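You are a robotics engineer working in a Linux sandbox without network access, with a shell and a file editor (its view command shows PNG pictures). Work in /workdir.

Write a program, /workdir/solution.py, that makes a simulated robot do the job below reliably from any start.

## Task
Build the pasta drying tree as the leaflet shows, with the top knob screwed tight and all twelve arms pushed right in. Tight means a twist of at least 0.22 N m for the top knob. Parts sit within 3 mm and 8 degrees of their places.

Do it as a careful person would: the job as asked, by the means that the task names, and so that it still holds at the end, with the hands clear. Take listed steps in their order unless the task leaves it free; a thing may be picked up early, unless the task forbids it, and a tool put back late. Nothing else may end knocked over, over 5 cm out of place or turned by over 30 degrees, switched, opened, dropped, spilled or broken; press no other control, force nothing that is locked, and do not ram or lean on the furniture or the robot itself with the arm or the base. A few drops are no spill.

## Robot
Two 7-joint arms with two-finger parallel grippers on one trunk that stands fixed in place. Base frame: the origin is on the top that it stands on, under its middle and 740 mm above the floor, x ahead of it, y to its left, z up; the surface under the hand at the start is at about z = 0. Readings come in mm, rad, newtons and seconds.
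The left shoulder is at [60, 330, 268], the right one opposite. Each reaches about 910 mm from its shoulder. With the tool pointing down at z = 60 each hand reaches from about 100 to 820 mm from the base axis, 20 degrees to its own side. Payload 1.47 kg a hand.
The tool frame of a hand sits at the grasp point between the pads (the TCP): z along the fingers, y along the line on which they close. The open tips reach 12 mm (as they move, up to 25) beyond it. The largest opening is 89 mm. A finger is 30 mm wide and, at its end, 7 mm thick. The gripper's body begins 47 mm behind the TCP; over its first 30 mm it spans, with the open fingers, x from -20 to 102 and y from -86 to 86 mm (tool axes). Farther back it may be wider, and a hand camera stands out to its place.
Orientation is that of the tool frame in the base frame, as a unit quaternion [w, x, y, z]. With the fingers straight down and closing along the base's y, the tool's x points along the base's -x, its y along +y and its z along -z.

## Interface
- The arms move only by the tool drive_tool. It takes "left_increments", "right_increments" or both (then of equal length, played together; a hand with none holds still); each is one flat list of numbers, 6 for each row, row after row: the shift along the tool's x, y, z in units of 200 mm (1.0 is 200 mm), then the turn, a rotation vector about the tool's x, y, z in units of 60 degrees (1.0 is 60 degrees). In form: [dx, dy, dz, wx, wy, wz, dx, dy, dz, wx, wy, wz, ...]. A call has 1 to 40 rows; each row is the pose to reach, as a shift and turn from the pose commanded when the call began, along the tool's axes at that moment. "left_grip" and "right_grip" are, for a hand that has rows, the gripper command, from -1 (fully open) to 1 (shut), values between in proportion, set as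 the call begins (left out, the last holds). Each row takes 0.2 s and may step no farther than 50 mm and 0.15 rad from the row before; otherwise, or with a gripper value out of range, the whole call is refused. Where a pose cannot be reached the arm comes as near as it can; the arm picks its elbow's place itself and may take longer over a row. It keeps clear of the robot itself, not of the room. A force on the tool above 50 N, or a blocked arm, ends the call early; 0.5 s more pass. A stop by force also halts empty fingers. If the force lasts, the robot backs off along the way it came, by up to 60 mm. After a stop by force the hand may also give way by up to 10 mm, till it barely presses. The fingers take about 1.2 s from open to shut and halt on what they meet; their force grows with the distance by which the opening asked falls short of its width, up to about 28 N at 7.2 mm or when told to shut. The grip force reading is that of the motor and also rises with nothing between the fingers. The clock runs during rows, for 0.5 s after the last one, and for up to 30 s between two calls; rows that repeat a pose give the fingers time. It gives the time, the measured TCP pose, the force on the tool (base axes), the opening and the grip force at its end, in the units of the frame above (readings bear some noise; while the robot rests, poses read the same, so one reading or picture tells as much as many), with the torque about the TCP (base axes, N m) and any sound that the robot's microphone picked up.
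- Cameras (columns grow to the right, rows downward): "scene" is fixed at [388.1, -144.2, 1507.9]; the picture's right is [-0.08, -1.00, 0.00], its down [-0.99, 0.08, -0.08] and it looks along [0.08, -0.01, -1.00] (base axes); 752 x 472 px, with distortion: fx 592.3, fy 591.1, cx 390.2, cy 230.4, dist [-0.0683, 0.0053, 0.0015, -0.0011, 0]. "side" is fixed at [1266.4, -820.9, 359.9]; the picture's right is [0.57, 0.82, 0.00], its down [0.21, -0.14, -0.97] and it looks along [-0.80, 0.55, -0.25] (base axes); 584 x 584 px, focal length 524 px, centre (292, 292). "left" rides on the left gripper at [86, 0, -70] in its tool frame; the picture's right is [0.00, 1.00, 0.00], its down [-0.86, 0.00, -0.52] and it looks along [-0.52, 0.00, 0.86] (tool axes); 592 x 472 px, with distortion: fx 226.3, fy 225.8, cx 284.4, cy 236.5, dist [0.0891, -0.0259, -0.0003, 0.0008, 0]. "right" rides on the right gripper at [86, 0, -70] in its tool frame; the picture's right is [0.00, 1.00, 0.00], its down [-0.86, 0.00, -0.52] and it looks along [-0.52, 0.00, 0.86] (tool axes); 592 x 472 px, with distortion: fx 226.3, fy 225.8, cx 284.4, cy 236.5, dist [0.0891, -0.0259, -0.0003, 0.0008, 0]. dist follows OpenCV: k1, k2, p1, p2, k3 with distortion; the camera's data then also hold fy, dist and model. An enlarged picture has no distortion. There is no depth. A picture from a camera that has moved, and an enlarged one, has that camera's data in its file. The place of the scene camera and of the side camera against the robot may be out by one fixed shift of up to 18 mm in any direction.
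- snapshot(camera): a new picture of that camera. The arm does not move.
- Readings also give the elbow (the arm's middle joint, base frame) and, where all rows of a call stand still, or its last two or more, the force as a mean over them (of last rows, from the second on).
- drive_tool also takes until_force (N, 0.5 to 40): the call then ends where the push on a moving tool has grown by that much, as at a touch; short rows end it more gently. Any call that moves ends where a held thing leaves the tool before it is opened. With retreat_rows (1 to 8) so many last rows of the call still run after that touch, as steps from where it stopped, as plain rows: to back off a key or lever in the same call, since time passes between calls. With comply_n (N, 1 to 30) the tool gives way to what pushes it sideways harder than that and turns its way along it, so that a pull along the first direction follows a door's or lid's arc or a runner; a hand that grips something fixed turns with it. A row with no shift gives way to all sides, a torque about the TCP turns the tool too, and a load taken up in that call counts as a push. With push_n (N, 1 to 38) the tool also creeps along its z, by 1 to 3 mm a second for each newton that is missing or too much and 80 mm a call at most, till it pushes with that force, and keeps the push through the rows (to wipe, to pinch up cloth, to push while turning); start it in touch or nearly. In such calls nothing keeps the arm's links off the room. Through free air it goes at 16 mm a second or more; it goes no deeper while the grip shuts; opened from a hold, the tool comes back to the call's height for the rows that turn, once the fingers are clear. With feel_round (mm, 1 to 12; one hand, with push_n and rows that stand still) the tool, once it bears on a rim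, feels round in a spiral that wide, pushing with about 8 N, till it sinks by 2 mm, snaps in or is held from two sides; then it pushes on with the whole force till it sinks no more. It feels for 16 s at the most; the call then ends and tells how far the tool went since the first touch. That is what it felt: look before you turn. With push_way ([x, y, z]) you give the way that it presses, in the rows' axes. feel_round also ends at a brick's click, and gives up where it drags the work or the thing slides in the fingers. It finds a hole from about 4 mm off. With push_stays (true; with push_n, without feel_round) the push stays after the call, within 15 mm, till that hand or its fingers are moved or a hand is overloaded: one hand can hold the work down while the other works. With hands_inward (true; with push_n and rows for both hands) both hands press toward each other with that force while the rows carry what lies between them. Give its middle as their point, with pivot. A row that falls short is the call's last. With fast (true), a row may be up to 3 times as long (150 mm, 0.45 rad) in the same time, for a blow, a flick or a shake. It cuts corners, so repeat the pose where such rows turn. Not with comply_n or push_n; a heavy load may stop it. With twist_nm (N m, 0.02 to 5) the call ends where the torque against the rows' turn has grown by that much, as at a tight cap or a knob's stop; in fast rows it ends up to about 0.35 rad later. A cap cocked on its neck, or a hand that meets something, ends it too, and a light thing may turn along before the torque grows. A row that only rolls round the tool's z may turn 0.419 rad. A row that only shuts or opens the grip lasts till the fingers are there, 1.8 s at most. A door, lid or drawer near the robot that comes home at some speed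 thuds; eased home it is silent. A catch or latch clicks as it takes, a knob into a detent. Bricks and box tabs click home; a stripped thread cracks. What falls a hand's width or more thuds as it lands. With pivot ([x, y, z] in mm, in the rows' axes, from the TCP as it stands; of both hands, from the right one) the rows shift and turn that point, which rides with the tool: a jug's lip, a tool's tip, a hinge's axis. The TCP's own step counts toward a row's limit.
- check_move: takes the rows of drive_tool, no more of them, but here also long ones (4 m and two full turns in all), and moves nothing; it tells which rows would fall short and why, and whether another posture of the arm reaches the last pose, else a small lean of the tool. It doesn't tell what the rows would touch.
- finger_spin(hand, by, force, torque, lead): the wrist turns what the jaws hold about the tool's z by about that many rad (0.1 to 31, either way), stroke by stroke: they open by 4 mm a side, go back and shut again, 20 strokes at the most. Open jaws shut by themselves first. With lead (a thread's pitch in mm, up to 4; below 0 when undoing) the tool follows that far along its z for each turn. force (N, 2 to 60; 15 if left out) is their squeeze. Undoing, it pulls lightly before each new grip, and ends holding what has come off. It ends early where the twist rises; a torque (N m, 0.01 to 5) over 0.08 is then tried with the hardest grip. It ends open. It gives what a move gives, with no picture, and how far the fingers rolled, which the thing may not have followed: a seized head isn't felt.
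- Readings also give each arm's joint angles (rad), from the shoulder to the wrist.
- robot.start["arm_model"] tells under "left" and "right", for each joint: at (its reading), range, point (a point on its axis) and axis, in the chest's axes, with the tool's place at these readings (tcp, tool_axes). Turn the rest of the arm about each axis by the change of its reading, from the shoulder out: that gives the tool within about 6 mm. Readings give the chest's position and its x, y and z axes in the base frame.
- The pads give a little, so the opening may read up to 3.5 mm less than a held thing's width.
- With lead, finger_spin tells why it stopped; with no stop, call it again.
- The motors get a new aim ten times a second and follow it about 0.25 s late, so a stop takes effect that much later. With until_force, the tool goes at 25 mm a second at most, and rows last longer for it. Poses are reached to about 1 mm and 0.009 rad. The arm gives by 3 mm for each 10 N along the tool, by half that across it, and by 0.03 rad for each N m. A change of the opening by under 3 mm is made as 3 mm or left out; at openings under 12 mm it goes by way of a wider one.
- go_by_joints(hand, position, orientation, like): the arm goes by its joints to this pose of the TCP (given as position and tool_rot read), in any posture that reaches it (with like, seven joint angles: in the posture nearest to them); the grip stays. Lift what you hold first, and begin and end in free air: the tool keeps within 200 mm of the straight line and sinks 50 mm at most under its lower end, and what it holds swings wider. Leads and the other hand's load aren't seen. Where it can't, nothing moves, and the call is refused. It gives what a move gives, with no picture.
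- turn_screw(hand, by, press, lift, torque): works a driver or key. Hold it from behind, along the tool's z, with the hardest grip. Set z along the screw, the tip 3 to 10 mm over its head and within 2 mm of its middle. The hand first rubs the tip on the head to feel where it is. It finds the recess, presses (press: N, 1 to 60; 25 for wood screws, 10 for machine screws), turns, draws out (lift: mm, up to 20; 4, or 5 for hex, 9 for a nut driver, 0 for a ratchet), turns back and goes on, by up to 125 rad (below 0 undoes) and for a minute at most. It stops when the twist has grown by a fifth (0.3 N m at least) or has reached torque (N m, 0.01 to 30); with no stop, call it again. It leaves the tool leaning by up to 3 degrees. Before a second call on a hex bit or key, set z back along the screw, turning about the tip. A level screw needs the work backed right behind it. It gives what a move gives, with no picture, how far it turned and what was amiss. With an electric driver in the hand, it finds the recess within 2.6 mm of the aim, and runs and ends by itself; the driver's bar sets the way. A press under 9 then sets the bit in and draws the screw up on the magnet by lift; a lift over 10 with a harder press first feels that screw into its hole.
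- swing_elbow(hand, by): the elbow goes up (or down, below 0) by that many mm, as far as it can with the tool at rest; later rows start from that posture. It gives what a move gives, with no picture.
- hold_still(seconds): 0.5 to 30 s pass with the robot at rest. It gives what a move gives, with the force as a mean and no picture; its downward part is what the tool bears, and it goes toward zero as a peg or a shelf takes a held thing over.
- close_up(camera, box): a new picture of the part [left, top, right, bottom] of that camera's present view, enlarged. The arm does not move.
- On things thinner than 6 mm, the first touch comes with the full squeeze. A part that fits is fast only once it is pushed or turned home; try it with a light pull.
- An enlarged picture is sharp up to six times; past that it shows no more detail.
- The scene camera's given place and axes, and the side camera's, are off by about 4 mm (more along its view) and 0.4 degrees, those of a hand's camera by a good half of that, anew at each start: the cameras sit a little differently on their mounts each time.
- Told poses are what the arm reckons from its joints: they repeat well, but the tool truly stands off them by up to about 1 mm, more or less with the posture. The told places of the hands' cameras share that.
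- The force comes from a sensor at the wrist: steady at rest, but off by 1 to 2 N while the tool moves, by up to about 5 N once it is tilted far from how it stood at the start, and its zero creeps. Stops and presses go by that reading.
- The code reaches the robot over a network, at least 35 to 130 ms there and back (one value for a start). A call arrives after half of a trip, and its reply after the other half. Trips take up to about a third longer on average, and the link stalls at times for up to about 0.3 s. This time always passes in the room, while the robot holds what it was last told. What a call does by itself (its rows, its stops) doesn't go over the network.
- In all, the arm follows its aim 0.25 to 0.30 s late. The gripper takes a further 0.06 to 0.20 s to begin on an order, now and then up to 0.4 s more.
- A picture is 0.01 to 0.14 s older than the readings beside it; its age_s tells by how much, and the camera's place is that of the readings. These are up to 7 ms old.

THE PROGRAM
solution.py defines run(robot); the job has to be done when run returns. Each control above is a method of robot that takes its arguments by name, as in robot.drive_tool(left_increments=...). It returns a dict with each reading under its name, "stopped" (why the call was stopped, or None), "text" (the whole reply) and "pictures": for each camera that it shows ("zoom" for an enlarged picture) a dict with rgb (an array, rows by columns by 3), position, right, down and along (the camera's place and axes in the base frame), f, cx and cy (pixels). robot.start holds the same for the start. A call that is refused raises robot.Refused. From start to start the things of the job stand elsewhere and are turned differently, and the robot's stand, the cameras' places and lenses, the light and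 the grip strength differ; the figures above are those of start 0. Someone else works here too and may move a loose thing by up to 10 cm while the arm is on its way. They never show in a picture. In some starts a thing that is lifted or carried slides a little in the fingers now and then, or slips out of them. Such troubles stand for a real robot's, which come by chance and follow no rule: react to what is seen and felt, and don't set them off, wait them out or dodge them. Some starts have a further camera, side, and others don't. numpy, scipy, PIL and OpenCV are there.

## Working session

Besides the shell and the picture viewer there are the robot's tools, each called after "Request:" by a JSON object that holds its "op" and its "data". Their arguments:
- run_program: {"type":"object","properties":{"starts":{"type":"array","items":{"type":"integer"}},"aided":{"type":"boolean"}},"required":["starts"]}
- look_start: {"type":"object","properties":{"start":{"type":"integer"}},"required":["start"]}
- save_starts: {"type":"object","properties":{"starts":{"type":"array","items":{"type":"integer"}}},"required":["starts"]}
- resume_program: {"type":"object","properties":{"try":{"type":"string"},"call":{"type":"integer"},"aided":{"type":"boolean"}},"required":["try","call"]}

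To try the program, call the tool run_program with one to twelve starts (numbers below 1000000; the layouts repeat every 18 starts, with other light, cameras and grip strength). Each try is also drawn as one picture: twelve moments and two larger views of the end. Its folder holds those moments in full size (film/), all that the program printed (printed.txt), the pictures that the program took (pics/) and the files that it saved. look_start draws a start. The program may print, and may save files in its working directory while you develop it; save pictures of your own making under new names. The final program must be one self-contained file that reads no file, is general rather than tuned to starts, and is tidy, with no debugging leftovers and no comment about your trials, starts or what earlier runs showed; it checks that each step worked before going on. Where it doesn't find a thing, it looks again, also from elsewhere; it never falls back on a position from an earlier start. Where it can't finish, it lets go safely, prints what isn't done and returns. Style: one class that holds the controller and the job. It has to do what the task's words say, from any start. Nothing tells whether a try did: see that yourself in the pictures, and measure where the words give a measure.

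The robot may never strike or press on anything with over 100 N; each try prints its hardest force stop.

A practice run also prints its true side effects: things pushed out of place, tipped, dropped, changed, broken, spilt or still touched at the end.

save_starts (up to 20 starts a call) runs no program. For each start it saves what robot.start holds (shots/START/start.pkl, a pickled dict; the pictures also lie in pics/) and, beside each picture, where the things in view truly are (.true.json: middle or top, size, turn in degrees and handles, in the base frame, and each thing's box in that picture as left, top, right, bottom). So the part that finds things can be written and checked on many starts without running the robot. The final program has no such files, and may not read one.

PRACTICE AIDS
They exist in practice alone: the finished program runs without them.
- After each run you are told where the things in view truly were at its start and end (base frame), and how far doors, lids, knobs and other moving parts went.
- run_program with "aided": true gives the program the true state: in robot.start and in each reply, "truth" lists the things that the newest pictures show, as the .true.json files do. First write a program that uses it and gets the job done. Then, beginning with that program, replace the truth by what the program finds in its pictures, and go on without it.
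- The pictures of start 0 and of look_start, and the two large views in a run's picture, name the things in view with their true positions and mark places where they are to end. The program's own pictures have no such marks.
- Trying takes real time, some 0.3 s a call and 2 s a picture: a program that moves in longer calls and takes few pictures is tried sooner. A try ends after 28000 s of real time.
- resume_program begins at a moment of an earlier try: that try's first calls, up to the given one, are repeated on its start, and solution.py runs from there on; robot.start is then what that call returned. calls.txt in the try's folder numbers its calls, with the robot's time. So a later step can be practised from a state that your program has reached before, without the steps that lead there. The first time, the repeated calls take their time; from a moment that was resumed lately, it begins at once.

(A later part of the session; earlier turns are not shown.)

View /workdir/tmp/scenes0.png

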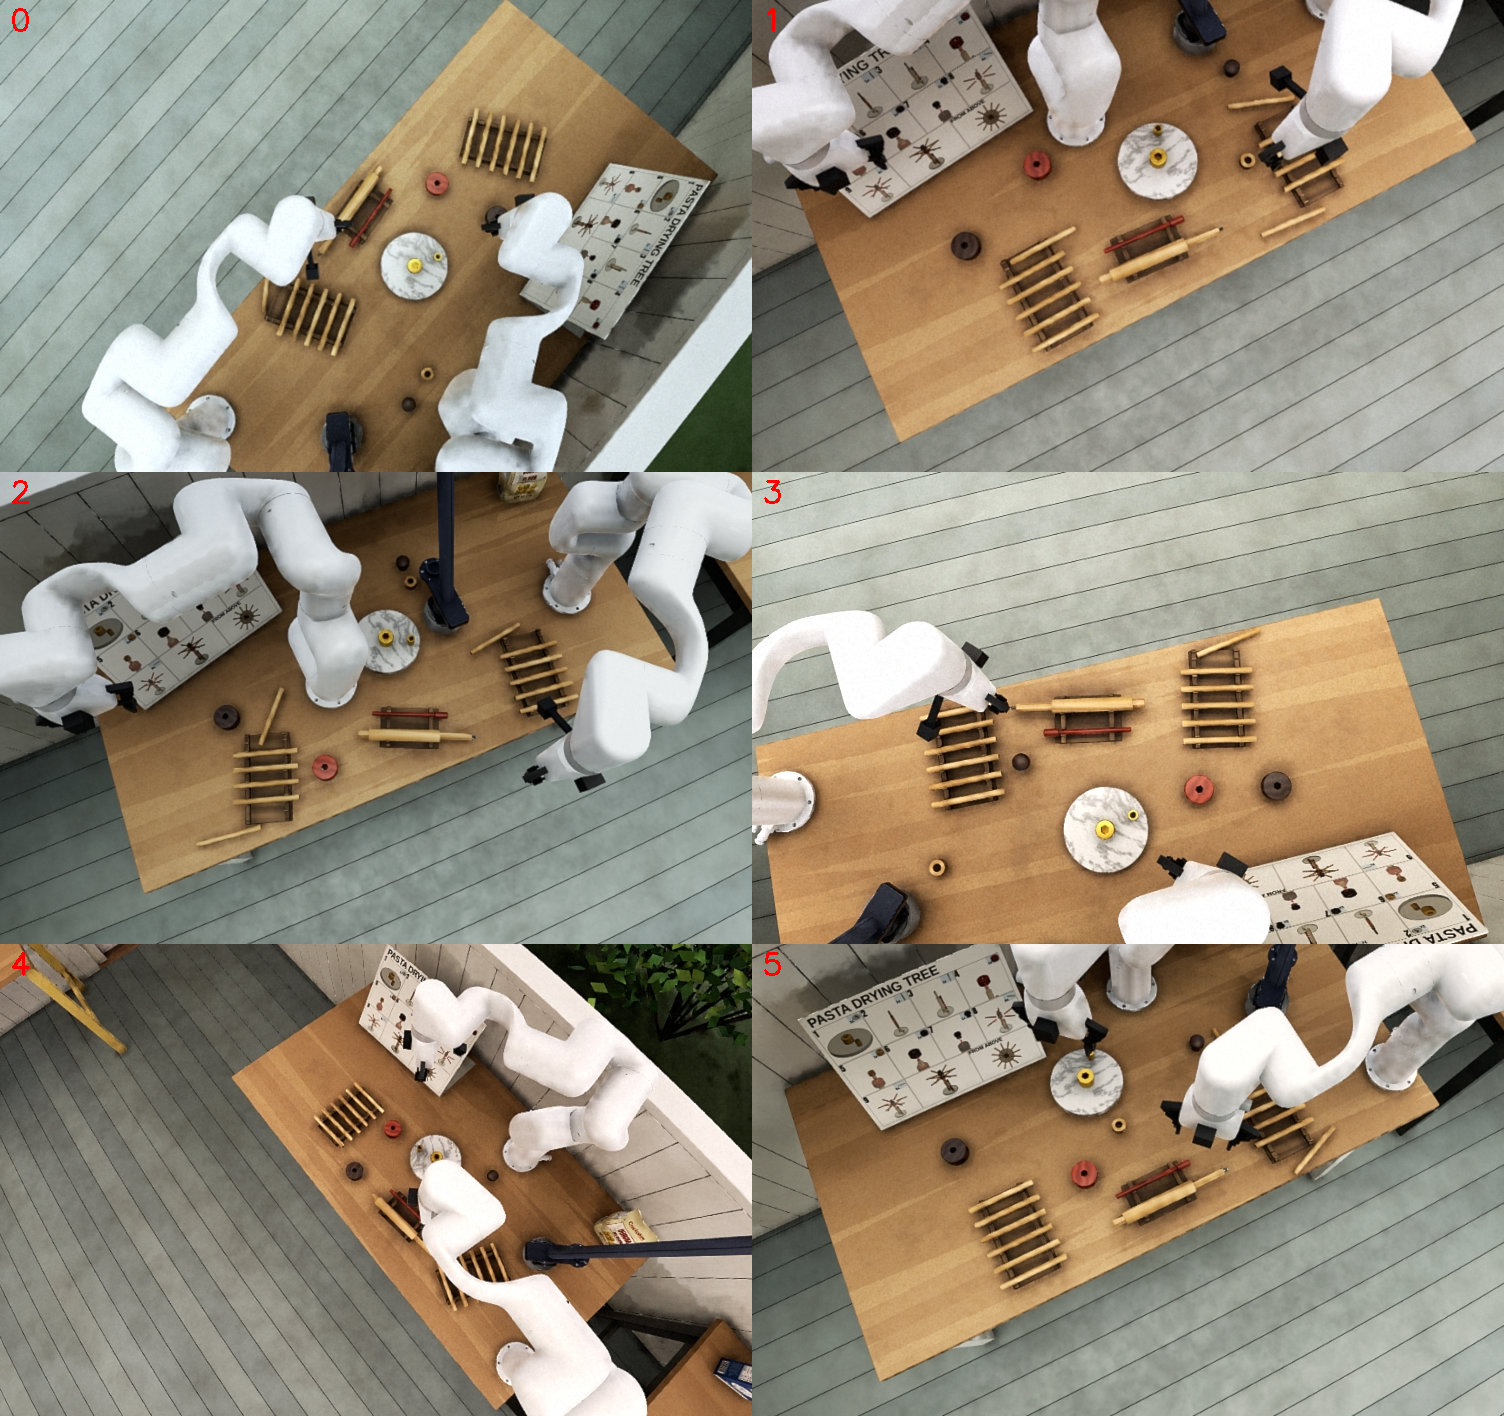

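View /workdir/tmp/scenes1.png

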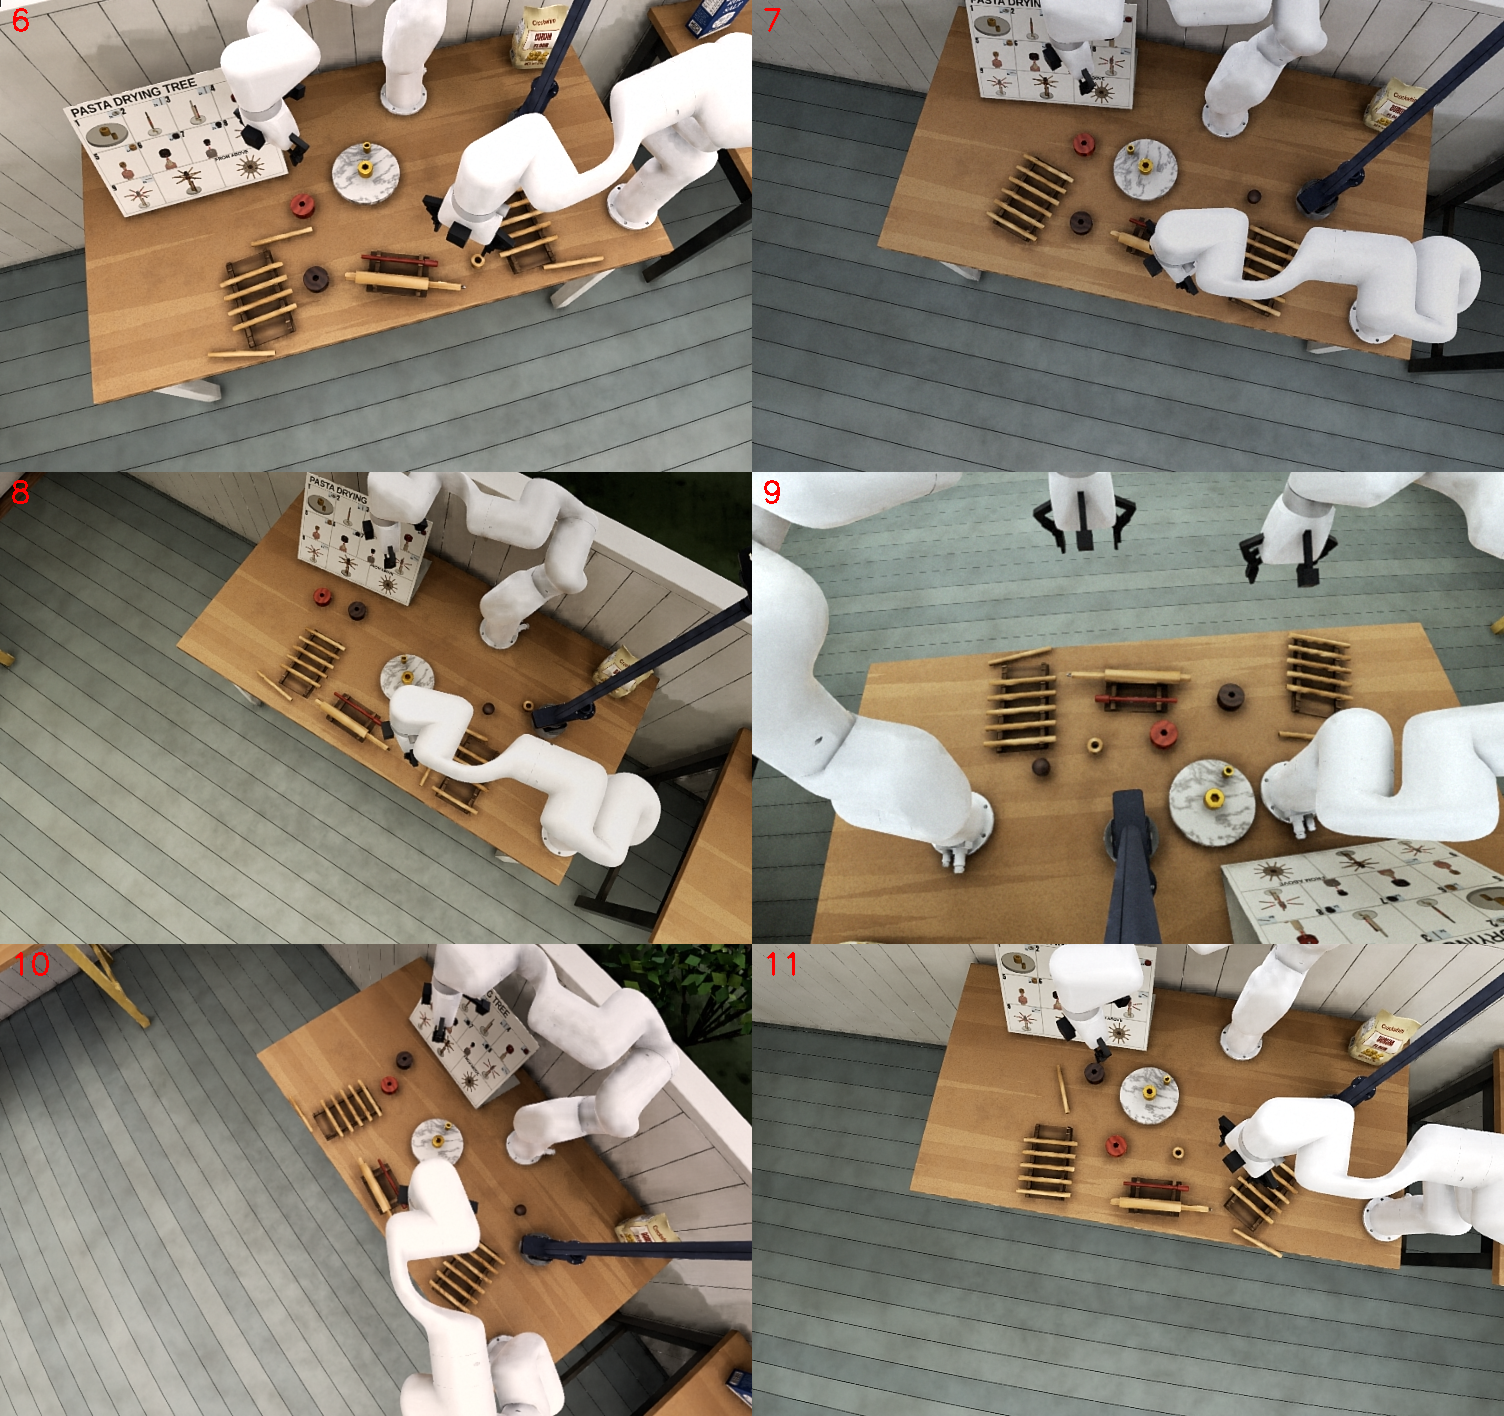

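View /workdir/tmp/scenes2.png

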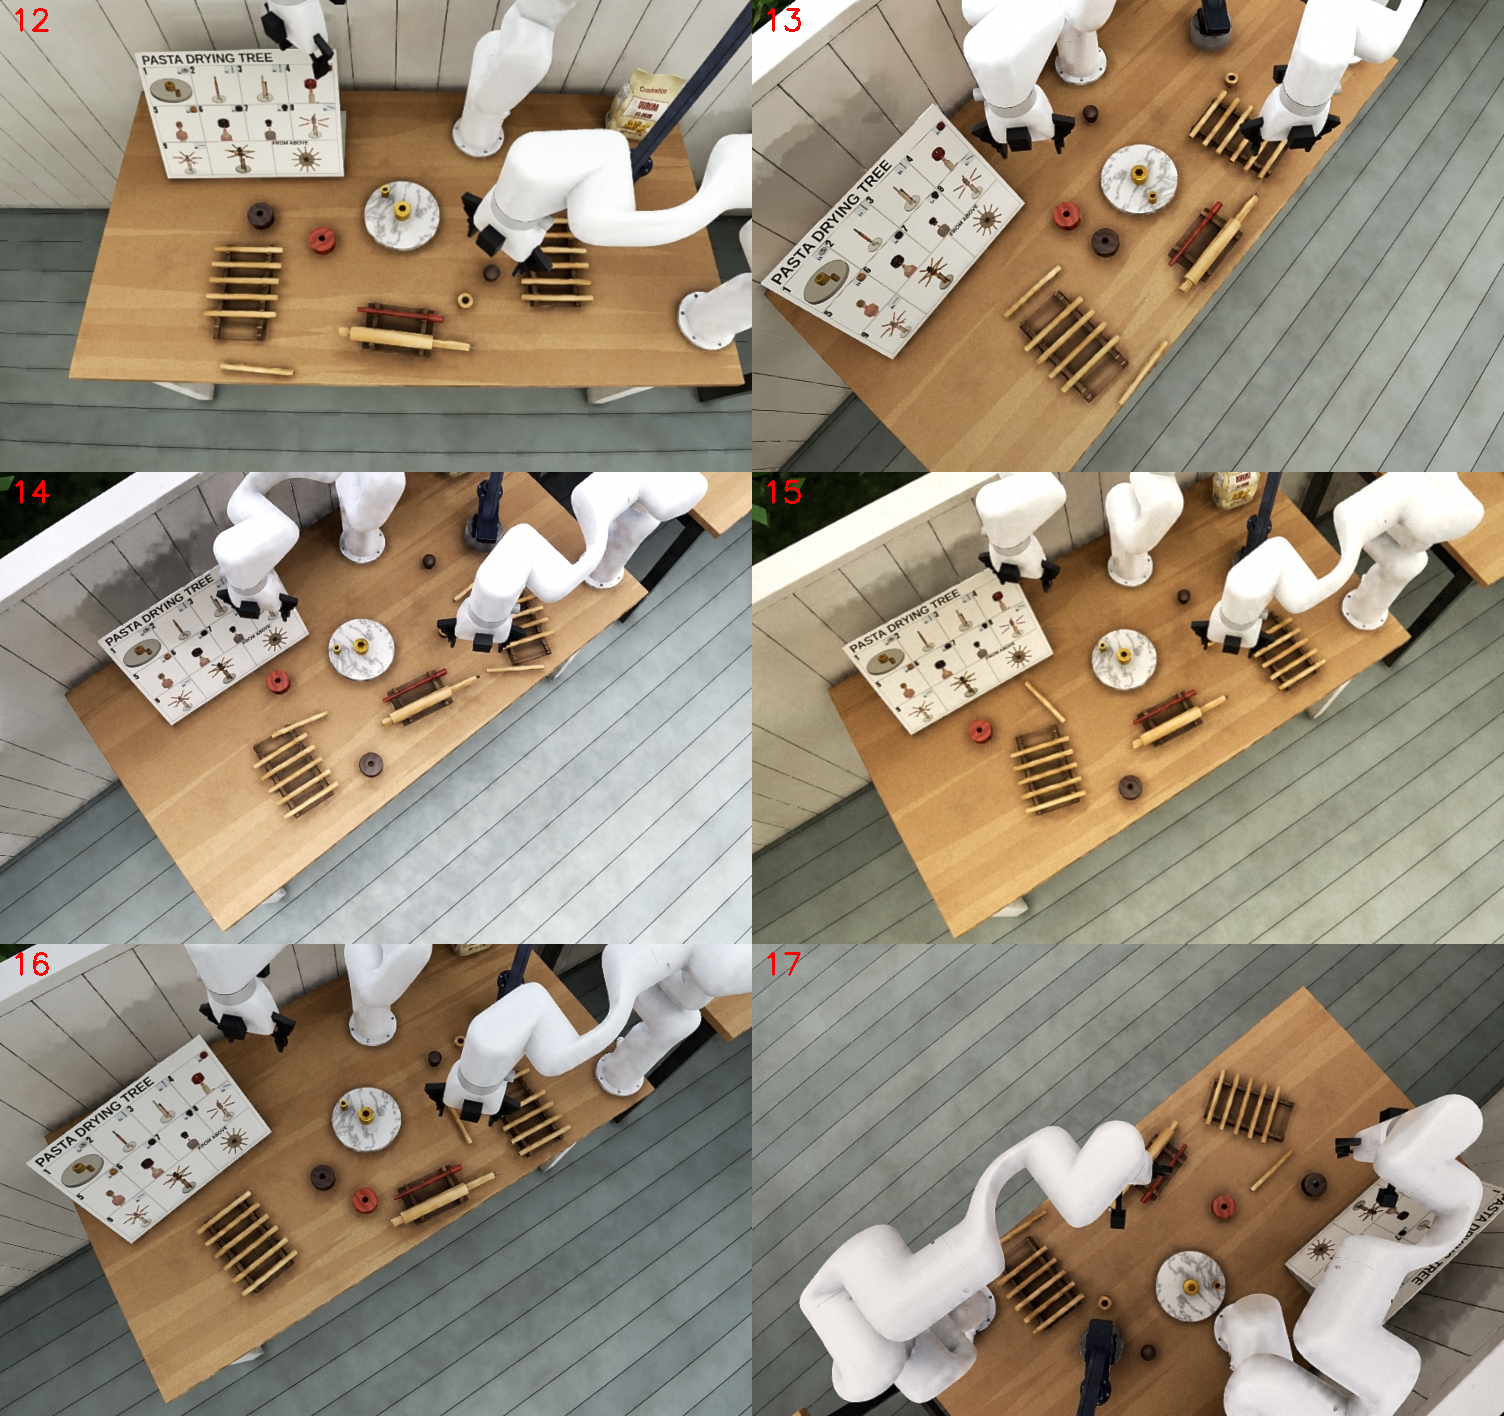

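```bash
cd /workdir; cat > solution.py <<'E'
import cv2, numpy as np
def run(robot):
    for i,box in enumerate([[130,45,250,120],[230,45,350,120],[140,100,260,180],[235,100,355,180],[130,45,355,185]]):
        r=robot.close_up(camera='scene',box=box)
        print(r['text'], {k:(v if k!='rgb' else v.shape) for k,v in r['pictures']['zoom'].items()})
E
python3 - <<'E'
import json,glob,pickle
for i in range(18):
    d=pickle.load(open(f'/workdir/shots/{i}/start.pkl','rb'))
    print('---',i,list(d['pictures']),d['left_position'],d['right_position'],d['chest position'],d['pictures']['scene']['position'],d['pictures']['scene']['f'],d['pictures']['left']['f'],d['pictures']['left']['rgb'].shape, d['arm_model']['left']['point'][0],d['arm_model']['right']['point'][0])
    T={}
    for f in glob.glob(f'/workdir/shots/{i}/pics/*.true.json'):
        for t in json.load(open(f))['things']:
            T[(t['name'],tuple(t['centre']))]=t
    for k in sorted(T):
        t=T[k]
        if t['name']!='drying arm' or t['centre'][2]!=22: print('  ',t['name'],t['centre'],t['size'],t['yaw'],t['tilt'],{a:b for a,b in t.items() if a not in('name','centre','size','yaw','tilt','box')})
    print('   arms',[(int(t['centre'][0]),int(t['centre'][1]),int(t['yaw'])) for k,t in sorted(T.items()) if t['name']=='drying arm' and t['centre'][2]==22])
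E
```

```text
--- 0 ['scene', 'right', 'left', 'side'] [497.0, 4.6, 249.6] [467.2, -427.3, 257.9] [-0.0, -0.1, 268.1] [ 388.1 -144.2 1507.9] 592.3 226.3 (472, 592, 3) [60.0, 330.0, 0.0] [60.0, -330.0, 0.0]
   beech post [556.0, -63.0, 30.0] [28.0, 28.0, 275.0] 51.0 90 {'foot_top_z': [15.0, 45.0]}
   beech spacer [133.0, -224.0, 10.0] [32.0, 30.0, 20.0] 109.0 0 {'foot_top_z': [0.0, 20.0]}
   cherry hub [610.0, -290.0, 14.0] [57.0, 58.0, 28.0] -73.0 0 {'foot_top_z': [0.0, 28.0]}
   drying arm [394.0, 163.0, 6.0] [150.0, 12.0, 12.0] -10.0 34 {'foot_top_z': [-2.0, 14.0]}
   marble foot [405.0, -214.0, 22.0] [170.0, 170.0, 44.0] -43.0 0 {'foot_top_z': [0.0, 44.0]}
   noodle wand [536.0, -115.0, 21.0] [16.0, 16.0, 180.0] 51.0 90 {'foot_top_z': [12.0, 30.0]}
   walnut hub [511.0, -436.0, 14.0] [58.0, 57.0, 28.0] -1.0 0 {'foot_top_z': [0.0, 28.0]}
   arms [(297, 41, 155), (312, 74, 155), (328, 107, 155), (665, -557, 160), (677, -523, 160), (689, -490, 160), (701, -456, 160), (713, -421, 160), (725, -387, 160)]
--- 1 ['scene', 'right', 'left', 'side'] [387.4, -56.8, 308.8] [68.6, -730.0, 249.5] [0.1, -0.0, 268.0] [ 531.1 -415.4 1164. ] 563.7 226.3 (472, 592, 3) [60.0, 330.0, 0.0] [60.0, -330.0, 0.0]
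   beech post [413.0, -304.0, 30.0] [28.0, 28.0, 275.0] -4.0 90 {'foot_top_z': [15.0, 45.0]}
   beech spacer [317.0, -45.0, 10.0] [32.0, 30.0, 20.0] 163.0 0 {'foot_top_z': [0.0, 20.0]}
   cherry hub [122.0, -450.0, 14.0] [57.0, 58.0, 28.0] -153.0 0 {'foot_top_z': [0.0, 28.0]}
   drying arm [477.0, -22.0, 6.0] [150.0, 12.0, 12.0] -94.0 0 {'foot_top_z': [0.0, 12.0]}
   marble foot [229.0, -217.0, 22.0] [170.0, 170.0, 44.0] -177.0 0 {'foot_top_z': [0.0, 44.0]}
   noodle wand [359.0, -318.0, 21.0] [16.0, 16.0, 180.0] -4.0 90 {'foot_top_z': [12.0, 30.0]}
   walnut hub [210.0, -658.0, 14.0] [58.0, 57.0, 28.0] -162.0 0 {'foot_top_z': [0.0, 28.0]}
   arms [(283, -513, 92), (320, -555, 92), (336, 65, 90), (356, -554, 92), (372, 65, 90), (392, -552, 92), (410, 65, 90), (429, -551, 92), (465, -550, 92)]
--- 2 ['scene', 'right', 'left', 'side'] [462.8, -15.8, 292.0] [68.0, -730.5, 323.9] [-0.0, -0.1, 268.1] [ 477.9 -344.9 1170.9] 505.4 226.3 (472, 592, 3) [60.0, 330.0, 0.0] [60.0, -330.0, 0.0]
   beech post [266.0, -191.0, 30.0] [28.0, 28.0, 275.0] -24.0 90 {'foot_top_z': [15.0, 45.0]}
   beech spacer [-118.0, -41.0, 10.0] [32.0, 30.0, 20.0] 116.0 0 {'foot_top_z': [0.0, 20.0]}
   cherry hub [252.0, -416.0, 14.0] [57.0, 58.0, 28.0] -83.0 0 {'foot_top_z': [0.0, 28.0]}
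   drying arm [84.0, -493.0, 10.0] [150.0, 12.0, 12.0] 141.0 13 {'foot_top_z': [-1.0, 21.0]}
   drying arm [311.0, -676.0, 6.0] [150.0, 12.0, 12.0] 83.0 0 {'foot_top_z': [0.0, 12.0]}
   marble foot [11.0, -164.0, 22.0] [170.0, 170.0, 44.0] 92.0 0 {'foot_top_z': [0.0, 44.0]}
   noodle wand [211.0, -185.0, 21.0] [16.0, 16.0, 180.0] -24.0 90 {'foot_top_z': [12.0, 30.0]}
   walnut hub [47.0, -593.0, 14.0] [58.0, 57.0, 28.0] -88.0 0 {'foot_top_z': [0.0, 28.0]}
   arms [(166, -533, 72), (201, -544, 72), (208, 148, 83), (235, -555, 72), (243, 144, 83), (270, -566, 72), (280, 139, 83), (316, 135, 83)]
--- 3 ['scene', 'right', 'left', 'side'] [461.4, 35.2, 221.3] [394.3, -456.4, 307.3] [-0.3, 0.1, 268.0] [ 449.9 -322.5 1175.3] 574.9 226.3 (472, 592, 3) [60.0, 330.0, 0.0] [60.0, -330.0, 0.0]
   beech post [550.0, -91.0, 30.0] [28.0, 28.0, 275.0] 34.0 90 {'foot_top_z': [15.0, 45.0]}
   beech spacer [125.0, -25.0, 10.0] [32.0, 30.0, 20.0] -156.0 0 {'foot_top_z': [0.0, 20.0]}
   cherry hub [532.0, -390.0, 14.0] [57.0, 58.0, 28.0] -140.0 0 {'foot_top_z': [0.0, 28.0]}
   drying arm [833.0, -288.0, 10.0] [150.0, 12.0, 12.0] 145.0 109 {'foot_top_z': [-2.0, 22.0]}
   marble foot [367.0, -272.0, 22.0] [170.0, 170.0, 44.0] -1.0 0 {'foot_top_z': [0.0, 44.0]}
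   noodle wand [515.0, -135.0, 21.0] [16.0, 16.0, 180.0] 34.0 90 {'foot_top_z': [12.0, 30.0]}
   walnut hub [619.0, -522.0, 14.0] [58.0, 57.0, 28.0] 2.0 0 {'foot_top_z': [0.0, 28.0]}
   arms [(326, 47, 133), (352, 72, 133), (380, 97, 133), (406, 121, 133), (640, -376, 123), (670, -356, 123), (701, -337, 123), (731, -317, 123), (762, -297, 123)]
--- 4 ['scene', 'right', 'left', 'side'] [386.8, -62.9, 321.6] [431.2, -474.2, 276.2] [0.1, 0.0, 268.0] [ 465.    89.  1175.1] 371.7 226.3 (472, 592, 3) [60.0, 330.0, 0.0] [60.0, -330.0, 0.0]
   beech post [437.0, -50.0, 30.0] [28.0, 28.0, 275.0] 51.0 90 {'foot_top_z': [15.0, 45.0]}
   beech spacer [211.0, -90.0, 10.0] [32.0, 30.0, 20.0] -163.0 0 {'foot_top_z': [0.0, 20.0]}
   cherry hub [500.0, -369.0, 14.0] [57.0, 58.0, 28.0] -143.0 0 {'foot_top_z': [0.0, 28.0]}
   marble foot [348.0, -279.0, 22.0] [170.0, 170.0, 44.0] 6.0 0 {'foot_top_z': [0.0, 44.0]}
   noodle wand [417.0, -102.0, 21.0] [16.0, 16.0, 180.0] 51.0 90 {'foot_top_z': [12.0, 30.0]}
   walnut hub [610.0, -211.0, 14.0] [58.0, 57.0, 28.0] 118.0 0 {'foot_top_z': [0.0, 28.0]}
   arms [(188, 78, 115), (221, 93, 115), (255, 108, 115), (288, 123, 115), (593, -475, 138), (617, -448, 138), (641, -421, 138), (665, -394, 138), (689, -367, 138), (713, -340, 138)]
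--- 5 ['scene', 'right', 'left', 'side'] [460.7, -44.8, 247.3] [385.7, -338.7, 293.6] [-0.2, -0.0, 268.0] [ 810.   -42.8 1151.2] 537.0 226.3 (472, 592, 3) [60.0, 330.0, 0.0] [60.0, -330.0, 0.0]
   beech post [539.0, -73.0, 30.0] [28.0, 28.0, 275.0] 45.0 90 {'foot_top_z': [15.0, 45.0]}
   beech spacer [417.0, -237.0, 10.0] [32.0, 30.0, 20.0] -53.0 0 {'foot_top_z': [0.0, 20.0]}
   cherry hub [551.0, -269.0, 14.0] [57.0, 58.0, 28.0] 58.0 0 {'foot_top_z': [0.0, 28.0]}
   drying arm [326.0, 202.0, 6.0] [150.0, 12.0, 12.0] -23.0 34 {'foot_top_z': [-2.0, 14.0]}
   marble foot [337.0, -345.0, 22.0] [170.0, 170.0, 44.0] -139.0 0 {'foot_top_z': [0.0, 44.0]}
   noodle wand [514.0, -123.0, 21.0] [16.0, 16.0, 180.0] 45.0 90 {'foot_top_z': [12.0, 30.0]}
   walnut hub [594.0, -567.0, 14.0] [58.0, 57.0, 28.0] 34.0 0 {'foot_top_z': [0.0, 28.0]}
   arms [(263, 72, 135), (288, 97, 135), (314, 123, 135), (657, -425, 135), (683, -399, 135), (708, -374, 135), (734, -348, 135), (760, -322, 135), (785, -296, 135)]
--- 6 ['scene', 'right', 'left', 'side'] [462.5, 14.9, 291.2] [465.5, -402.4, 256.1] [-0.1, -0.0, 267.8] [ 826.3   73.7 1159.5] 516.7 226.3 (472, 592, 3) [60.0, 330.0, 0.0] [60.0, -330.0, 0.0]
   beech post [522.0, -65.0, 30.0] [28.0, 28.0, 275.0] 24.0 90 {'foot_top_z': [15.0, 45.0]}
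   beech spacer [388.0, 56.0, 10.0] [32.0, 30.0, 20.0] -7.0 0 {'foot_top_z': [0.0, 20.0]}
   cherry hub [477.0, -378.0, 14.0] [57.0, 58.0, 28.0] 38.0 0 {'foot_top_z': [0.0, 28.0]}
   drying arm [275.0, 256.0, 6.0] [150.0, 12.0, 12.0] -50.0 0 {'foot_top_z': [0.0, 12.0]}
   drying arm [567.0, -380.0, 6.0] [150.0, 12.0, 12.0] 136.0 0 {'foot_top_z': [0.0, 12.0]}
   drying arm [843.0, -300.0, 6.0] [150.0, 12.0, 12.0] -58.0 79 {'foot_top_z': [-1.0, 13.0]}
   marble foot [319.0, -293.0, 22.0] [170.0, 170.0, 44.0] -122.0 0 {'foot_top_z': [0.0, 44.0]}
   noodle wand [481.0, -103.0, 21.0] [16.0, 16.0, 180.0] 24.0 90 {'foot_top_z': [12.0, 30.0]}
   walnut hub [617.0, -247.0, 14.0] [58.0, 57.0, 28.0] 131.0 0 {'foot_top_z': [0.0, 28.0]}
   arms [(249, 90, 139), (273, 117, 139), (297, 145, 139), (683, -382, 142), (705, -354, 142), (727, -326, 142), (750, -297, 142)]
--- 7 ['scene', 'right', 'left', 'side'] [461.8, -29.9, 302.0] [400.1, -500.5, 315.2] [0.1, 0.2, 267.9] [ 642.7  129.  1474. ] 593.7 226.3 (472, 592, 3) [60.0, 330.0, 0.0] [60.0, -330.0, 0.0]
   beech post [422.0, -102.0, 30.0] [28.0, 28.0, 275.0] 35.0 90 {'foot_top_z': [15.0, 45.0]}
   beech spacer [250.0, -83.0, 10.0] [32.0, 30.0, 20.0] -44.0 0 {'foot_top_z': [0.0, 20.0]}
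   cherry hub [431.0, -461.0, 14.0] [57.0, 58.0, 28.0] 122.0 0 {'foot_top_z': [0.0, 28.0]}
   marble foot [330.0, -315.0, 22.0] [170.0, 170.0, 44.0] -53.0 0 {'foot_top_z': [0.0, 44.0]}
   noodle wand [389.0, -146.0, 21.0] [16.0, 16.0, 180.0] 35.0 90 {'foot_top_z': [12.0, 30.0]}
   walnut hub [551.0, -280.0, 14.0] [58.0, 57.0, 28.0] 179.0 0 {'foot_top_z': [0.0, 28.0]}
   arms [(210, 67, 124), (240, 87, 124), (271, 107, 124), (301, 127, 124), (546, -454, 118), (577, -437, 118), (609, -420, 118), (641, -403, 118), (674, -386, 118), (705, -369, 118)]
--- 8 ['scene', 'right', 'left', 'side'] [462.9, 11.1, 331.1] [395.5, -500.0, 327.2] [-0.1, 0.1, 268.0] [ 550.3  254.5 1460.1] 491.5 226.3 (472, 592, 3) [60.0, 330.0, 0.0] [60.0, -330.0, 0.0]
   beech post [588.0, -121.0, 30.0] [28.0, 28.0, 275.0] 43.0 90 {'foot_top_z': [15.0, 45.0]}
   beech spacer [47.0, -62.0, 10.0] [32.0, 30.0, 20.0] 146.0 0 {'foot_top_z': [0.0, 20.0]}
   cherry hub [597.0, -575.0, 14.0] [57.0, 58.0, 28.0] -81.0 0 {'foot_top_z': [0.0, 28.0]}
   drying arm [380.0, 43.0, 6.0] [150.0, 12.0, 12.0] -131.0 0 {'foot_top_z': [0.0, 12.0]}
   drying arm [803.0, -308.0, 6.0] [150.0, 12.0, 12.0] -53.0 79 {'foot_top_z': [-1.0, 13.0]}
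   marble foot [392.0, -229.0, 22.0] [170.0, 170.0, 44.0] -63.0 0 {'foot_top_z': [0.0, 44.0]}
   noodle wand [561.0, -170.0, 21.0] [16.0, 16.0, 180.0] 43.0 90 {'foot_top_z': [12.0, 30.0]}
   walnut hub [496.0, -499.0, 14.0] [58.0, 57.0, 28.0] -101.0 0 {'foot_top_z': [0.0, 28.0]}
   arms [(271, 85, 137), (295, 111, 137), (346, 164, 137), (616, -422, 137), (641, -396, 137), (665, -369, 137), (690, -343, 137), (715, -316, 137)]
--- 9 ['scene', 'right', 'left', 'side'] [490.2, 31.6, 281.7] [411.4, -307.7, 255.6] [-0.0, 0.1, 267.8] [-90.   -7.1 769.8] 388.5 226.3 (472, 592, 3) [60.0, 330.0, 0.0] [60.0, -330.0, 0.0]
   beech post [344.0, -23.0, 30.0] [28.0, 28.0, 275.0] -7.0 90 {'foot_top_z': [15.0, 45.0]}
   beech spacer [194.0, 60.0, 10.0] [32.0, 30.0, 20.0] -119.0 0 {'foot_top_z': [0.0, 20.0]}
   cherry hub [204.0, -85.0, 14.0] [57.0, 58.0, 28.0] -8.0 0 {'foot_top_z': [0.0, 28.0]}
   drying arm [171.0, -408.0, 6.0] [150.0, 12.0, 12.0] -102.0 0 {'foot_top_z': [0.0, 12.0]}
   drying arm [438.0, 228.0, 6.0] [150.0, 12.0, 12.0] 101.0 0 {'foot_top_z': [0.0, 12.0]}
   marble foot [57.0, -164.0, 22.0] [170.0, 170.0, 44.0] -6.0 0 {'foot_top_z': [0.0, 44.0]}
   noodle wand [290.0, -34.0, 21.0] [16.0, 16.0, 180.0] -7.0 90 {'foot_top_z': [12.0, 30.0]}
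   walnut hub [279.0, -244.0, 14.0] [58.0, 57.0, 28.0] -54.0 0 {'foot_top_z': [0.0, 28.0]}
   arms [(269, -445, 73), (287, 215, 90), (303, -456, 73), (323, 215, 90), (337, -466, 73), (360, 215, 90), (373, -477, 73), (407, -488, 73)]
--- 10 ['scene', 'right', 'left', 'side'] [390.0, -28.2, 337.1] [409.1, -510.6, 330.6] [0.0, 0.1, 268.1] [ 437.2   95.6 1137.1] 365.3 226.3 (472, 592, 3) [60.0, 330.0, 0.0] [60.0, -330.0, 0.0]
   beech post [506.0, -84.0, 30.0] [28.0, 28.0, 275.0] 38.0 90 {'foot_top_z': [15.0, 45.0]}
   beech spacer [334.0, -72.0, 10.0] [32.0, 30.0, 20.0] -93.0 0 {'foot_top_z': [0.0, 20.0]}
   cherry hub [538.0, -467.0, 14.0] [57.0, 58.0, 28.0] 168.0 0 {'foot_top_z': [0.0, 28.0]}
   drying arm [817.0, -322.0, 6.0] [150.0, 12.0, 12.0] 133.0 124 {'foot_top_z': [-2.0, 14.0]}
   marble foot [350.0, -289.0, 22.0] [170.0, 170.0, 44.0] -84.0 0 {'foot_top_z': [0.0, 44.0]}
   noodle wand [474.0, -131.0, 21.0] [16.0, 16.0, 180.0] 38.0 90 {'foot_top_z': [12.0, 30.0]}
   walnut hub [503.0, -571.0, 14.0] [58.0, 57.0, 28.0] 98.0 0 {'foot_top_z': [0.0, 28.0]}
   arms [(197, 87, 151), (214, 118, 151), (232, 151, 151), (249, 182, 151), (595, -409, 130), (623, -386, 130), (650, -363, 130), (678, -339, 130), (706, -316, 130)]
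--- 11 ['scene', 'right', 'left', 'side'] [390.3, -34.2, 318.4] [488.0, -448.8, 295.2] [-0.0, -0.2, 268.1] [ 665.1   -7.7 1182.9] 430.9 226.3 (472, 592, 3) [60.0, 330.0, 0.0] [60.0, -330.0, 0.0]
   beech post [551.0, -70.0, 30.0] [28.0, 28.0, 275.0] 49.0 90 {'foot_top_z': [15.0, 45.0]}
   beech spacer [424.0, -161.0, 10.0] [32.0, 30.0, 20.0] 123.0 0 {'foot_top_z': [0.0, 20.0]}
   cherry hub [553.0, -278.0, 14.0] [57.0, 58.0, 28.0] -49.0 0 {'foot_top_z': [0.0, 28.0]}
   drying arm [396.0, 167.0, 6.0] [150.0, 12.0, 12.0] -65.0 11 {'foot_top_z': [-1.0, 13.0]}
   drying arm [580.0, -512.0, 6.0] [150.0, 12.0, 12.0] 67.0 0 {'foot_top_z': [0.0, 12.0]}
   marble foot [388.0, -347.0, 22.0] [170.0, 170.0, 44.0] -149.0 0 {'foot_top_z': [0.0, 44.0]}
   noodle wand [530.0, -121.0, 21.0] [16.0, 16.0, 180.0] 49.0 90 {'foot_top_z': [12.0, 30.0]}
   walnut hub [479.0, -493.0, 14.0] [58.0, 57.0, 28.0] -116.0 0 {'foot_top_z': [0.0, 28.0]}
   arms [(278, 58, 102), (313, 65, 102), (349, 73, 102), (696, -395, 139), (719, -368, 139), (743, -340, 139), (767, -313, 139), (791, -286, 139)]
--- 12 ['scene', 'right', 'left', 'side'] [387.4, -56.9, 295.3] [376.3, -542.2, 352.0] [0.1, -0.1, 267.9] [ 736.6   55.8 1065.7] 525.6 226.3 (472, 592, 3) [60.0, 330.0, 0.0] [60.0, -330.0, 0.0]
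   beech post [551.0, -92.0, 30.0] [28.0, 28.0, 275.0] 39.0 90 {'foot_top_z': [15.0, 45.0]}
   beech spacer [402.0, -65.0, 10.0] [32.0, 30.0, 20.0] -24.0 0 {'foot_top_z': [0.0, 20.0]}
   cherry hub [525.0, -379.0, 14.0] [57.0, 58.0, 28.0] -145.0 0 {'foot_top_z': [0.0, 28.0]}
   drying arm [805.0, -262.0, 6.0] [150.0, 12.0, 12.0] 131.0 0 {'foot_top_z': [0.0, 12.0]}
   marble foot [353.0, -303.0, 22.0] [170.0, 170.0, 44.0] -66.0 0 {'foot_top_z': [0.0, 44.0]}
   noodle wand [521.0, -139.0, 21.0] [16.0, 16.0, 180.0] 39.0 90 {'foot_top_z': [12.0, 30.0]}
   walnut hub [584.0, -522.0, 14.0] [58.0, 57.0, 28.0] -37.0 0 {'foot_top_z': [0.0, 28.0]}
   arms [(181, -8, 135), (207, 17, 135), (233, 43, 135), (259, 68, 135), (656, -473, 134), (682, -448, 134), (707, -423, 134), (733, -398, 134), (760, -372, 134)]
--- 13 ['scene', 'right', 'left', 'side'] [460.9, 37.1, 247.6] [432.0, -407.6, 261.1] [-0.1, -0.1, 267.9] [ 922.6 -253.2 1079.8] 541.9 226.3 (472, 592, 3) [60.0, 330.0, 0.0] [60.0, -330.0, 0.0]
   beech post [560.0, -57.0, 30.0] [28.0, 28.0, 275.0] 46.0 90 {'foot_top_z': [15.0, 45.0]}
   beech spacer [149.0, 29.0, 10.0] [32.0, 30.0, 20.0] 64.0 0 {'foot_top_z': [0.0, 20.0]}
   cherry hub [469.0, -378.0, 14.0] [57.0, 58.0, 28.0] 63.0 0 {'foot_top_z': [0.0, 28.0]}
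   drying arm [627.0, -458.0, 6.0] [150.0, 12.0, 12.0] 130.0 0 {'foot_top_z': [0.0, 12.0]}
   drying arm [810.0, -245.0, 6.0] [150.0, 12.0, 12.0] 138.0 0 {'foot_top_z': [0.0, 12.0]}
   marble foot [393.0, -215.0, 22.0] [170.0, 170.0, 44.0] 52.0 0 {'foot_top_z': [0.0, 44.0]}
   noodle wand [536.0, -108.0, 21.0] [16.0, 16.0, 180.0] 46.0 90 {'foot_top_z': [12.0, 30.0]}
   walnut hub [537.0, -300.0, 14.0] [58.0, 57.0, 28.0] -63.0 0 {'foot_top_z': [0.0, 28.0]}
   arms [(293, 13, 140), (316, 41, 140), (340, 69, 140), (363, 97, 140), (702, -414, 129), (730, -391, 129), (757, -368, 129), (786, -345, 129)]
--- 14 ['scene', 'right', 'left', 'side'] [461.7, -30.5, 342.5] [410.6, -491.5, 266.0] [-0.1, -0.1, 268.0] [ 946.4 -157.  1469.8] 611.0 226.3 (472, 592, 3) [60.0, 330.0, 0.0] [60.0, -330.0, 0.0]
   beech post [497.0, -100.0, 30.0] [28.0, 28.0, 275.0] 33.0 90 {'foot_top_z': [15.0, 45.0]}
   beech spacer [301.0, -81.0, 10.0] [32.0, 30.0, 20.0] -43.0 0 {'foot_top_z': [0.0, 20.0]}
   cherry hub [490.0, -489.0, 14.0] [57.0, 58.0, 28.0] 68.0 0 {'foot_top_z': [0.0, 28.0]}
   drying arm [382.0, 108.0, 6.0] [150.0, 12.0, 12.0] 101.0 0 {'foot_top_z': [0.0, 12.0]}
   drying arm [594.0, -417.0, 18.0] [150.0, 12.0, 12.0] 124.0 14 {'foot_top_z': [-1.0, 37.0]}
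   marble foot [377.0, -291.0, 22.0] [170.0, 170.0, 44.0] -46.0 0 {'foot_top_z': [0.0, 44.0]}
   noodle wand [463.0, -143.0, 21.0] [16.0, 16.0, 180.0] 33.0 90 {'foot_top_z': [12.0, 30.0]}
   walnut hub [675.0, -229.0, 14.0] [58.0, 57.0, 28.0] 42.0 0 {'foot_top_z': [0.0, 28.0]}
   arms [(238, 101, 115), (271, 116, 115), (305, 132, 115), (666, -453, 130), (694, -430, 130), (722, -407, 130), (750, -383, 130), (778, -360, 130)]
--- 15 ['scene', 'right', 'left', 'side'] [390.1, -37.5, 302.1] [347.2, -490.0, 351.3] [-0.0, -0.0, 268.1] [ 958.4  -93.6 1475.4] 611.0 226.3 (472, 592, 3) [60.0, 330.0, 0.0] [60.0, -330.0, 0.0]
   beech post [486.0, -108.0, 30.0] [28.0, 28.0, 275.0] 40.0 90 {'foot_top_z': [15.0, 45.0]}
   beech spacer [247.0, -74.0, 10.0] [32.0, 30.0, 20.0] -147.0 0 {'foot_top_z': [0.0, 20.0]}
   cherry hub [612.0, -598.0, 14.0] [57.0, 58.0, 28.0] -174.0 0 {'foot_top_z': [0.0, 28.0]}
   drying arm [499.0, -461.0, 6.0] [150.0, 12.0, 12.0] 56.0 101 {'foot_top_z': [-1.0, 13.0]}
   marble foot [343.0, -285.0, 22.0] [170.0, 170.0, 44.0] -73.0 0 {'foot_top_z': [0.0, 44.0]}
   noodle wand [457.0, -155.0, 21.0] [16.0, 16.0, 180.0] 40.0 90 {'foot_top_z': [12.0, 30.0]}
   walnut hub [675.0, -198.0, 14.0] [58.0, 57.0, 28.0] -66.0 0 {'foot_top_z': [0.0, 28.0]}
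   arms [(219, 102, 134), (244, 127, 134), (271, 153, 134), (297, 178, 134), (622, -439, 120), (653, -421, 120), (684, -403, 120), (716, -384, 120), (747, -366, 120)]
--- 16 ['scene', 'right', 'left', 'side'] [386.7, -60.8, 280.5] [354.6, -471.2, 352.2] [-0.1, 0.1, 268.0] [ 800.6 -120.3 1144.3] 502.2 226.3 (472, 592, 3) [60.0, 330.0, 0.0] [60.0, -330.0, 0.0]
   beech post [492.0, -56.0, 30.0] [28.0, 28.0, 275.0] 39.0 90 {'foot_top_z': [15.0, 45.0]}
   beech spacer [66.0, -93.0, 10.0] [32.0, 30.0, 20.0] 148.0 0 {'foot_top_z': [0.0, 20.0]}
   cherry hub [536.0, -237.0, 14.0] [57.0, 58.0, 28.0] 91.0 0 {'foot_top_z': [0.0, 28.0]}
   marble foot [331.0, -283.0, 22.0] [170.0, 170.0, 44.0] -75.0 0 {'foot_top_z': [0.0, 44.0]}
   noodle wand [462.0, -103.0, 21.0] [16.0, 16.0, 180.0] 39.0 90 {'foot_top_z': [12.0, 30.0]}
   walnut hub [503.0, -348.0, 14.0] [58.0, 57.0, 28.0] -47.0 0 {'foot_top_z': [0.0, 28.0]}
   arms [(214, 82, 132), (241, 106, 132), (269, 131, 132), (296, 155, 132), (636, -551, 143), (658, -523, 143), (679, -494, 143), (701, -465, 143), (724, -436, 143), (745, -407, 143)]
--- 17 ['scene', 'right', 'left', 'side'] [390.2, -33.7, 311.0] [460.1, -482.8, 329.5] [-0.1, 0.2, 268.0] [ 286.3  -78.4 1210.1] 490.4 226.3 (472, 592, 3) [60.0, 330.0, 0.0] [60.0, -330.0, 0.0]
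   beech post [438.0, -64.0, 30.0] [28.0, 28.0, 275.0] 57.0 90 {'foot_top_z': [15.0, 45.0]}
   beech spacer [99.0, 2.0, 10.0] [32.0, 30.0, 20.0] -131.0 0 {'foot_top_z': [0.0, 20.0]}
   cherry hub [354.0, -269.0, 14.0] [57.0, 58.0, 28.0] -122.0 0 {'foot_top_z': [0.0, 28.0]}
   drying arm [262.0, 225.0, 6.0] [150.0, 12.0, 12.0] -51.0 169 {'foot_top_z': [-1.0, 13.0]}
   drying arm [456.0, -388.0, 6.0] [150.0, 12.0, 12.0] 138.0 0 {'foot_top_z': [0.0, 12.0]}
   marble foot [155.0, -202.0, 22.0] [170.0, 170.0, 44.0] -52.0 0 {'foot_top_z': [0.0, 44.0]}
   noodle wand [424.0, -118.0, 21.0] [16.0, 16.0, 180.0] 57.0 90 {'foot_top_z': [12.0, 30.0]}
   walnut hub [426.0, -493.0, 14.0] [58.0, 57.0, 28.0] -173.0 0 {'foot_top_z': [0.0, 28.0]}
   arms [(118, 159, 133), (144, 183, 133), (172, 208, 133), (592, -374, 166), (601, -339, 166), (609, -304, 166), (618, -268, 166), (626, -233, 166)]
```

Request:
{"op": "run_program", "data": {"starts": [12]}}

```text
start 12: the program ran to its end; ended at 0 s after 5 calls; force stops 0; side effects: none; picture: runs/002_start12/film.png
truly, at the start (base frame, mm): marble foot middle [353.0, -303.0, 22.0], turned -66.0 degrees; beech post middle [551.0, -92.0, 30.0], turned 39.0 degrees; noodle wand middle [521.0, -139.0, 21.0], turned 39.0 degrees; beech spacer middle [402.0, -65.0, 10.0], turned -24.0 degrees; cherry hub middle [525.0, -379.0, 14.0], turned -145.0 degrees; drying arm middle [805.0, -262.0, 6.0], turned 131.0 degrees; drying arm middle [760.0, -372.0, 22.0], turned 134.0 degrees; drying arm middle [733.0, -398.0, 22.0], turned 134.0 degrees; drying arm middle [707.0, -423.0, 22.0], turned 134.0 degrees; drying arm middle [682.0, -448.0, 22.0], turned 134.0 degrees; drying arm middle [656.0, -473.0, 22.0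], turned 134.0 degrees; walnut hub middle [584.0, -522.0, 14.0], turned -37.0 degrees; drying arm middle [259.0, 68.0, 22.0], turned 135.0 degrees; drying arm middle [233.0, 43.0, 22.0], turned 135.0 degrees; drying arm middle [207.0, 17.0, 22.0], turned 135.0 degrees; drying arm middle [181.0, -8.0, 22.0], turned 135.0 degrees
truly, at the end (base frame, mm): marble foot middle [353.0, -303.0, 22.0], turned -66.0 degrees; beech post middle [551.0, -92.0, 30.0], turned 39.0 degrees; noodle wand middle [521.0, -139.0, 21.0], turned 39.0 degrees; beech spacer middle [402.0, -65.0, 10.0], turned -24.0 degrees; cherry hub middle [525.0, -379.0, 14.0], turned -145.0 degrees; drying arm middle [805.0, -262.0, 6.0], turned 131.0 degrees; drying arm middle [760.0, -372.0, 22.0], turned 134.0 degrees; drying arm middle [733.0, -398.0, 22.0], turned 134.0 degrees; drying arm middle [707.0, -423.0, 22.0], turned 134.0 degrees; drying arm middle [682.0, -448.0, 22.0], turned 134.0 degrees; drying arm middle [656.0, -473.0, 22.0], turned 134.0 degrees; walnut hub middle [584.0, -522.0, 14.0], turned -37.0 degrees; drying arm middle [259.0, 68.0, 22.0], turned 135.0 degrees; drying arm middle [233.0, 43.0, 22.0], turned 135.0 degrees; drying arm middle [207.0, 17.0, 22.0], turned 135.0 degrees; drying arm middle [181.0, -8.0, 22.0], turned 135.0 degrees
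5.94 times; it has an f, cx and cy of its own {'position': array([ 736.6,   55.8, 1065.7]), 'right': array([-0.7188,  0.6952,  0.    ]), 'down': array([ 0.6332,  0.6547, -0.4128]), 'along': array([-0.287 , -0.2967, -0.9108]), 'f': 3121.9, 'cx': 1588.0, 'cy': 1134.4, 'age_s': 0.084, 'rgb': (472, 752, 3)}
6.06 times; it has an f, cx and cy of its own {'position': array([ 736.6,   55.8, 1065.7]), 'right': array([-0.7188,  0.6952,  0.    ]), 'down': array([ 0.6332,  0.6547, -0.4128]), 'along': array([-0.287 , -0.2967, -0.9108]), 'f': 3184.9, 'cx': 990.5, 'cy': 1144.5, 'age_s': 0.087, 'rgb': (472, 752, 3)}
5.70 times; it has an f, cx and cy of its own {'position': array([ 736.6,   55.8, 1065.7]), 'right': array([-0.7188,  0.6952,  0.    ]), 'down': array([ 0.6332,  0.6547, -0.4128]), 'along': array([-0.287 , -0.2967, -0.9108]), 'f': 2993.7, 'cx': 1474.7, 'cy': 760.7, 'age_s': 0.033, 'rgb': (472, 752, 3)}
5.78 times; it has an f, cx and cy of its own {'position': array([ 736.6,   55.8, 1065.7]), 'right': array([-0.7188,  0.6952,  0.    ]), 'down': array([ 0.6332,  0.6547, -0.4128]), 'along': array([-0.287 , -0.2967, -0.9108]), 'f': 3038.4, 'cx': 930.7, 'cy': 764.0, 'age_s': 0.037, 'rgb': (472, 752, 3)}
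3.24 times; it has an f, cx and cy of its own {'position': array([ 736.6,   55.8, 1065.7]), 'right': array([-0.7188,  0.6952,  0.    ]), 'down': array([ 0.6332,  0.6547, -0.4128]), 'along': array([-0.287 , -0.2967, -0.9108]), 'f': 1704.2, 'cx': 865.7, 'cy': 619.2, 'age_s': 0.04, 'rgb': (472, 752, 3)}
```

```bash
cd /workdir; ls -R runs/002_start12; cat runs/002_start12/calls.txt
```

```text
runs/002_start12:
calls.txt
film
film.png
pics
printed.txt
solution.py

runs/002_start12/film:
00_0s.png
01_0s.png
02_0s.png
03_0s.png
04_0s.png
05_0s.png
06_0s.png
07_0s.png
08_0s.png
09_0s.png
10_0s.png
11_0s.png

runs/002_start12/pics:
000_left.json
000_left.png
000_right.json
000_right.png
000_scene.json
000_scene.png
000_side.json
000_side.png
001_zoom.json
001_zoom.png
002_zoom.json
002_zoom.png
003_zoom.json
003_zoom.png
004_zoom.json
004_zoom.png
005_zoom.json
005_zoom.png
1 0.1 s close_up
2 0.2 s close_up
3 0.2 s close_up
4 0.3 s close_up
5 0.4 s close_up
```

```bash
cd /workdir; cat > tmp/mont.py <<'E'
#!/usr/bin/env python3
"""mont.py out cols [scale] files..."""
import sys, cv2, numpy as np, os
out=sys.argv[1]; cols=int(sys.argv[2]); sc=float(sys.argv[3]); fs=sys.argv[4:]
ims=[cv2.imread(f) for f in fs]
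ims=[cv2.resize(i,None,fx=sc,fy=sc,interpolation=cv2.INTER_AREA if sc<1 else cv2.INTER_CUBIC) for i in ims]
H=max(i.shape[0] for i in ims); W=max(i.shape[1] for i in ims)
rows=(len(ims)+cols-1)//cols
o=np.zeros((H*rows,W*cols,3),np.uint8)
for k,im in enumerate(ims):
    cv2.putText(im,os.path.basename(fs[k])[:-4],(4,14),0,0.45,(0,255,255),1)
    o[k//cols*H:k//cols*H+im.shape[0],k%cols*W:k%cols*W+im.shape[1]]=im
cv2.imwrite(out,o)
E
python3 tmp/mont.py tmp/a.png 2 1 runs/002_start12/pics/00[1-4]_zoom.png
```

```text
(no output)
```

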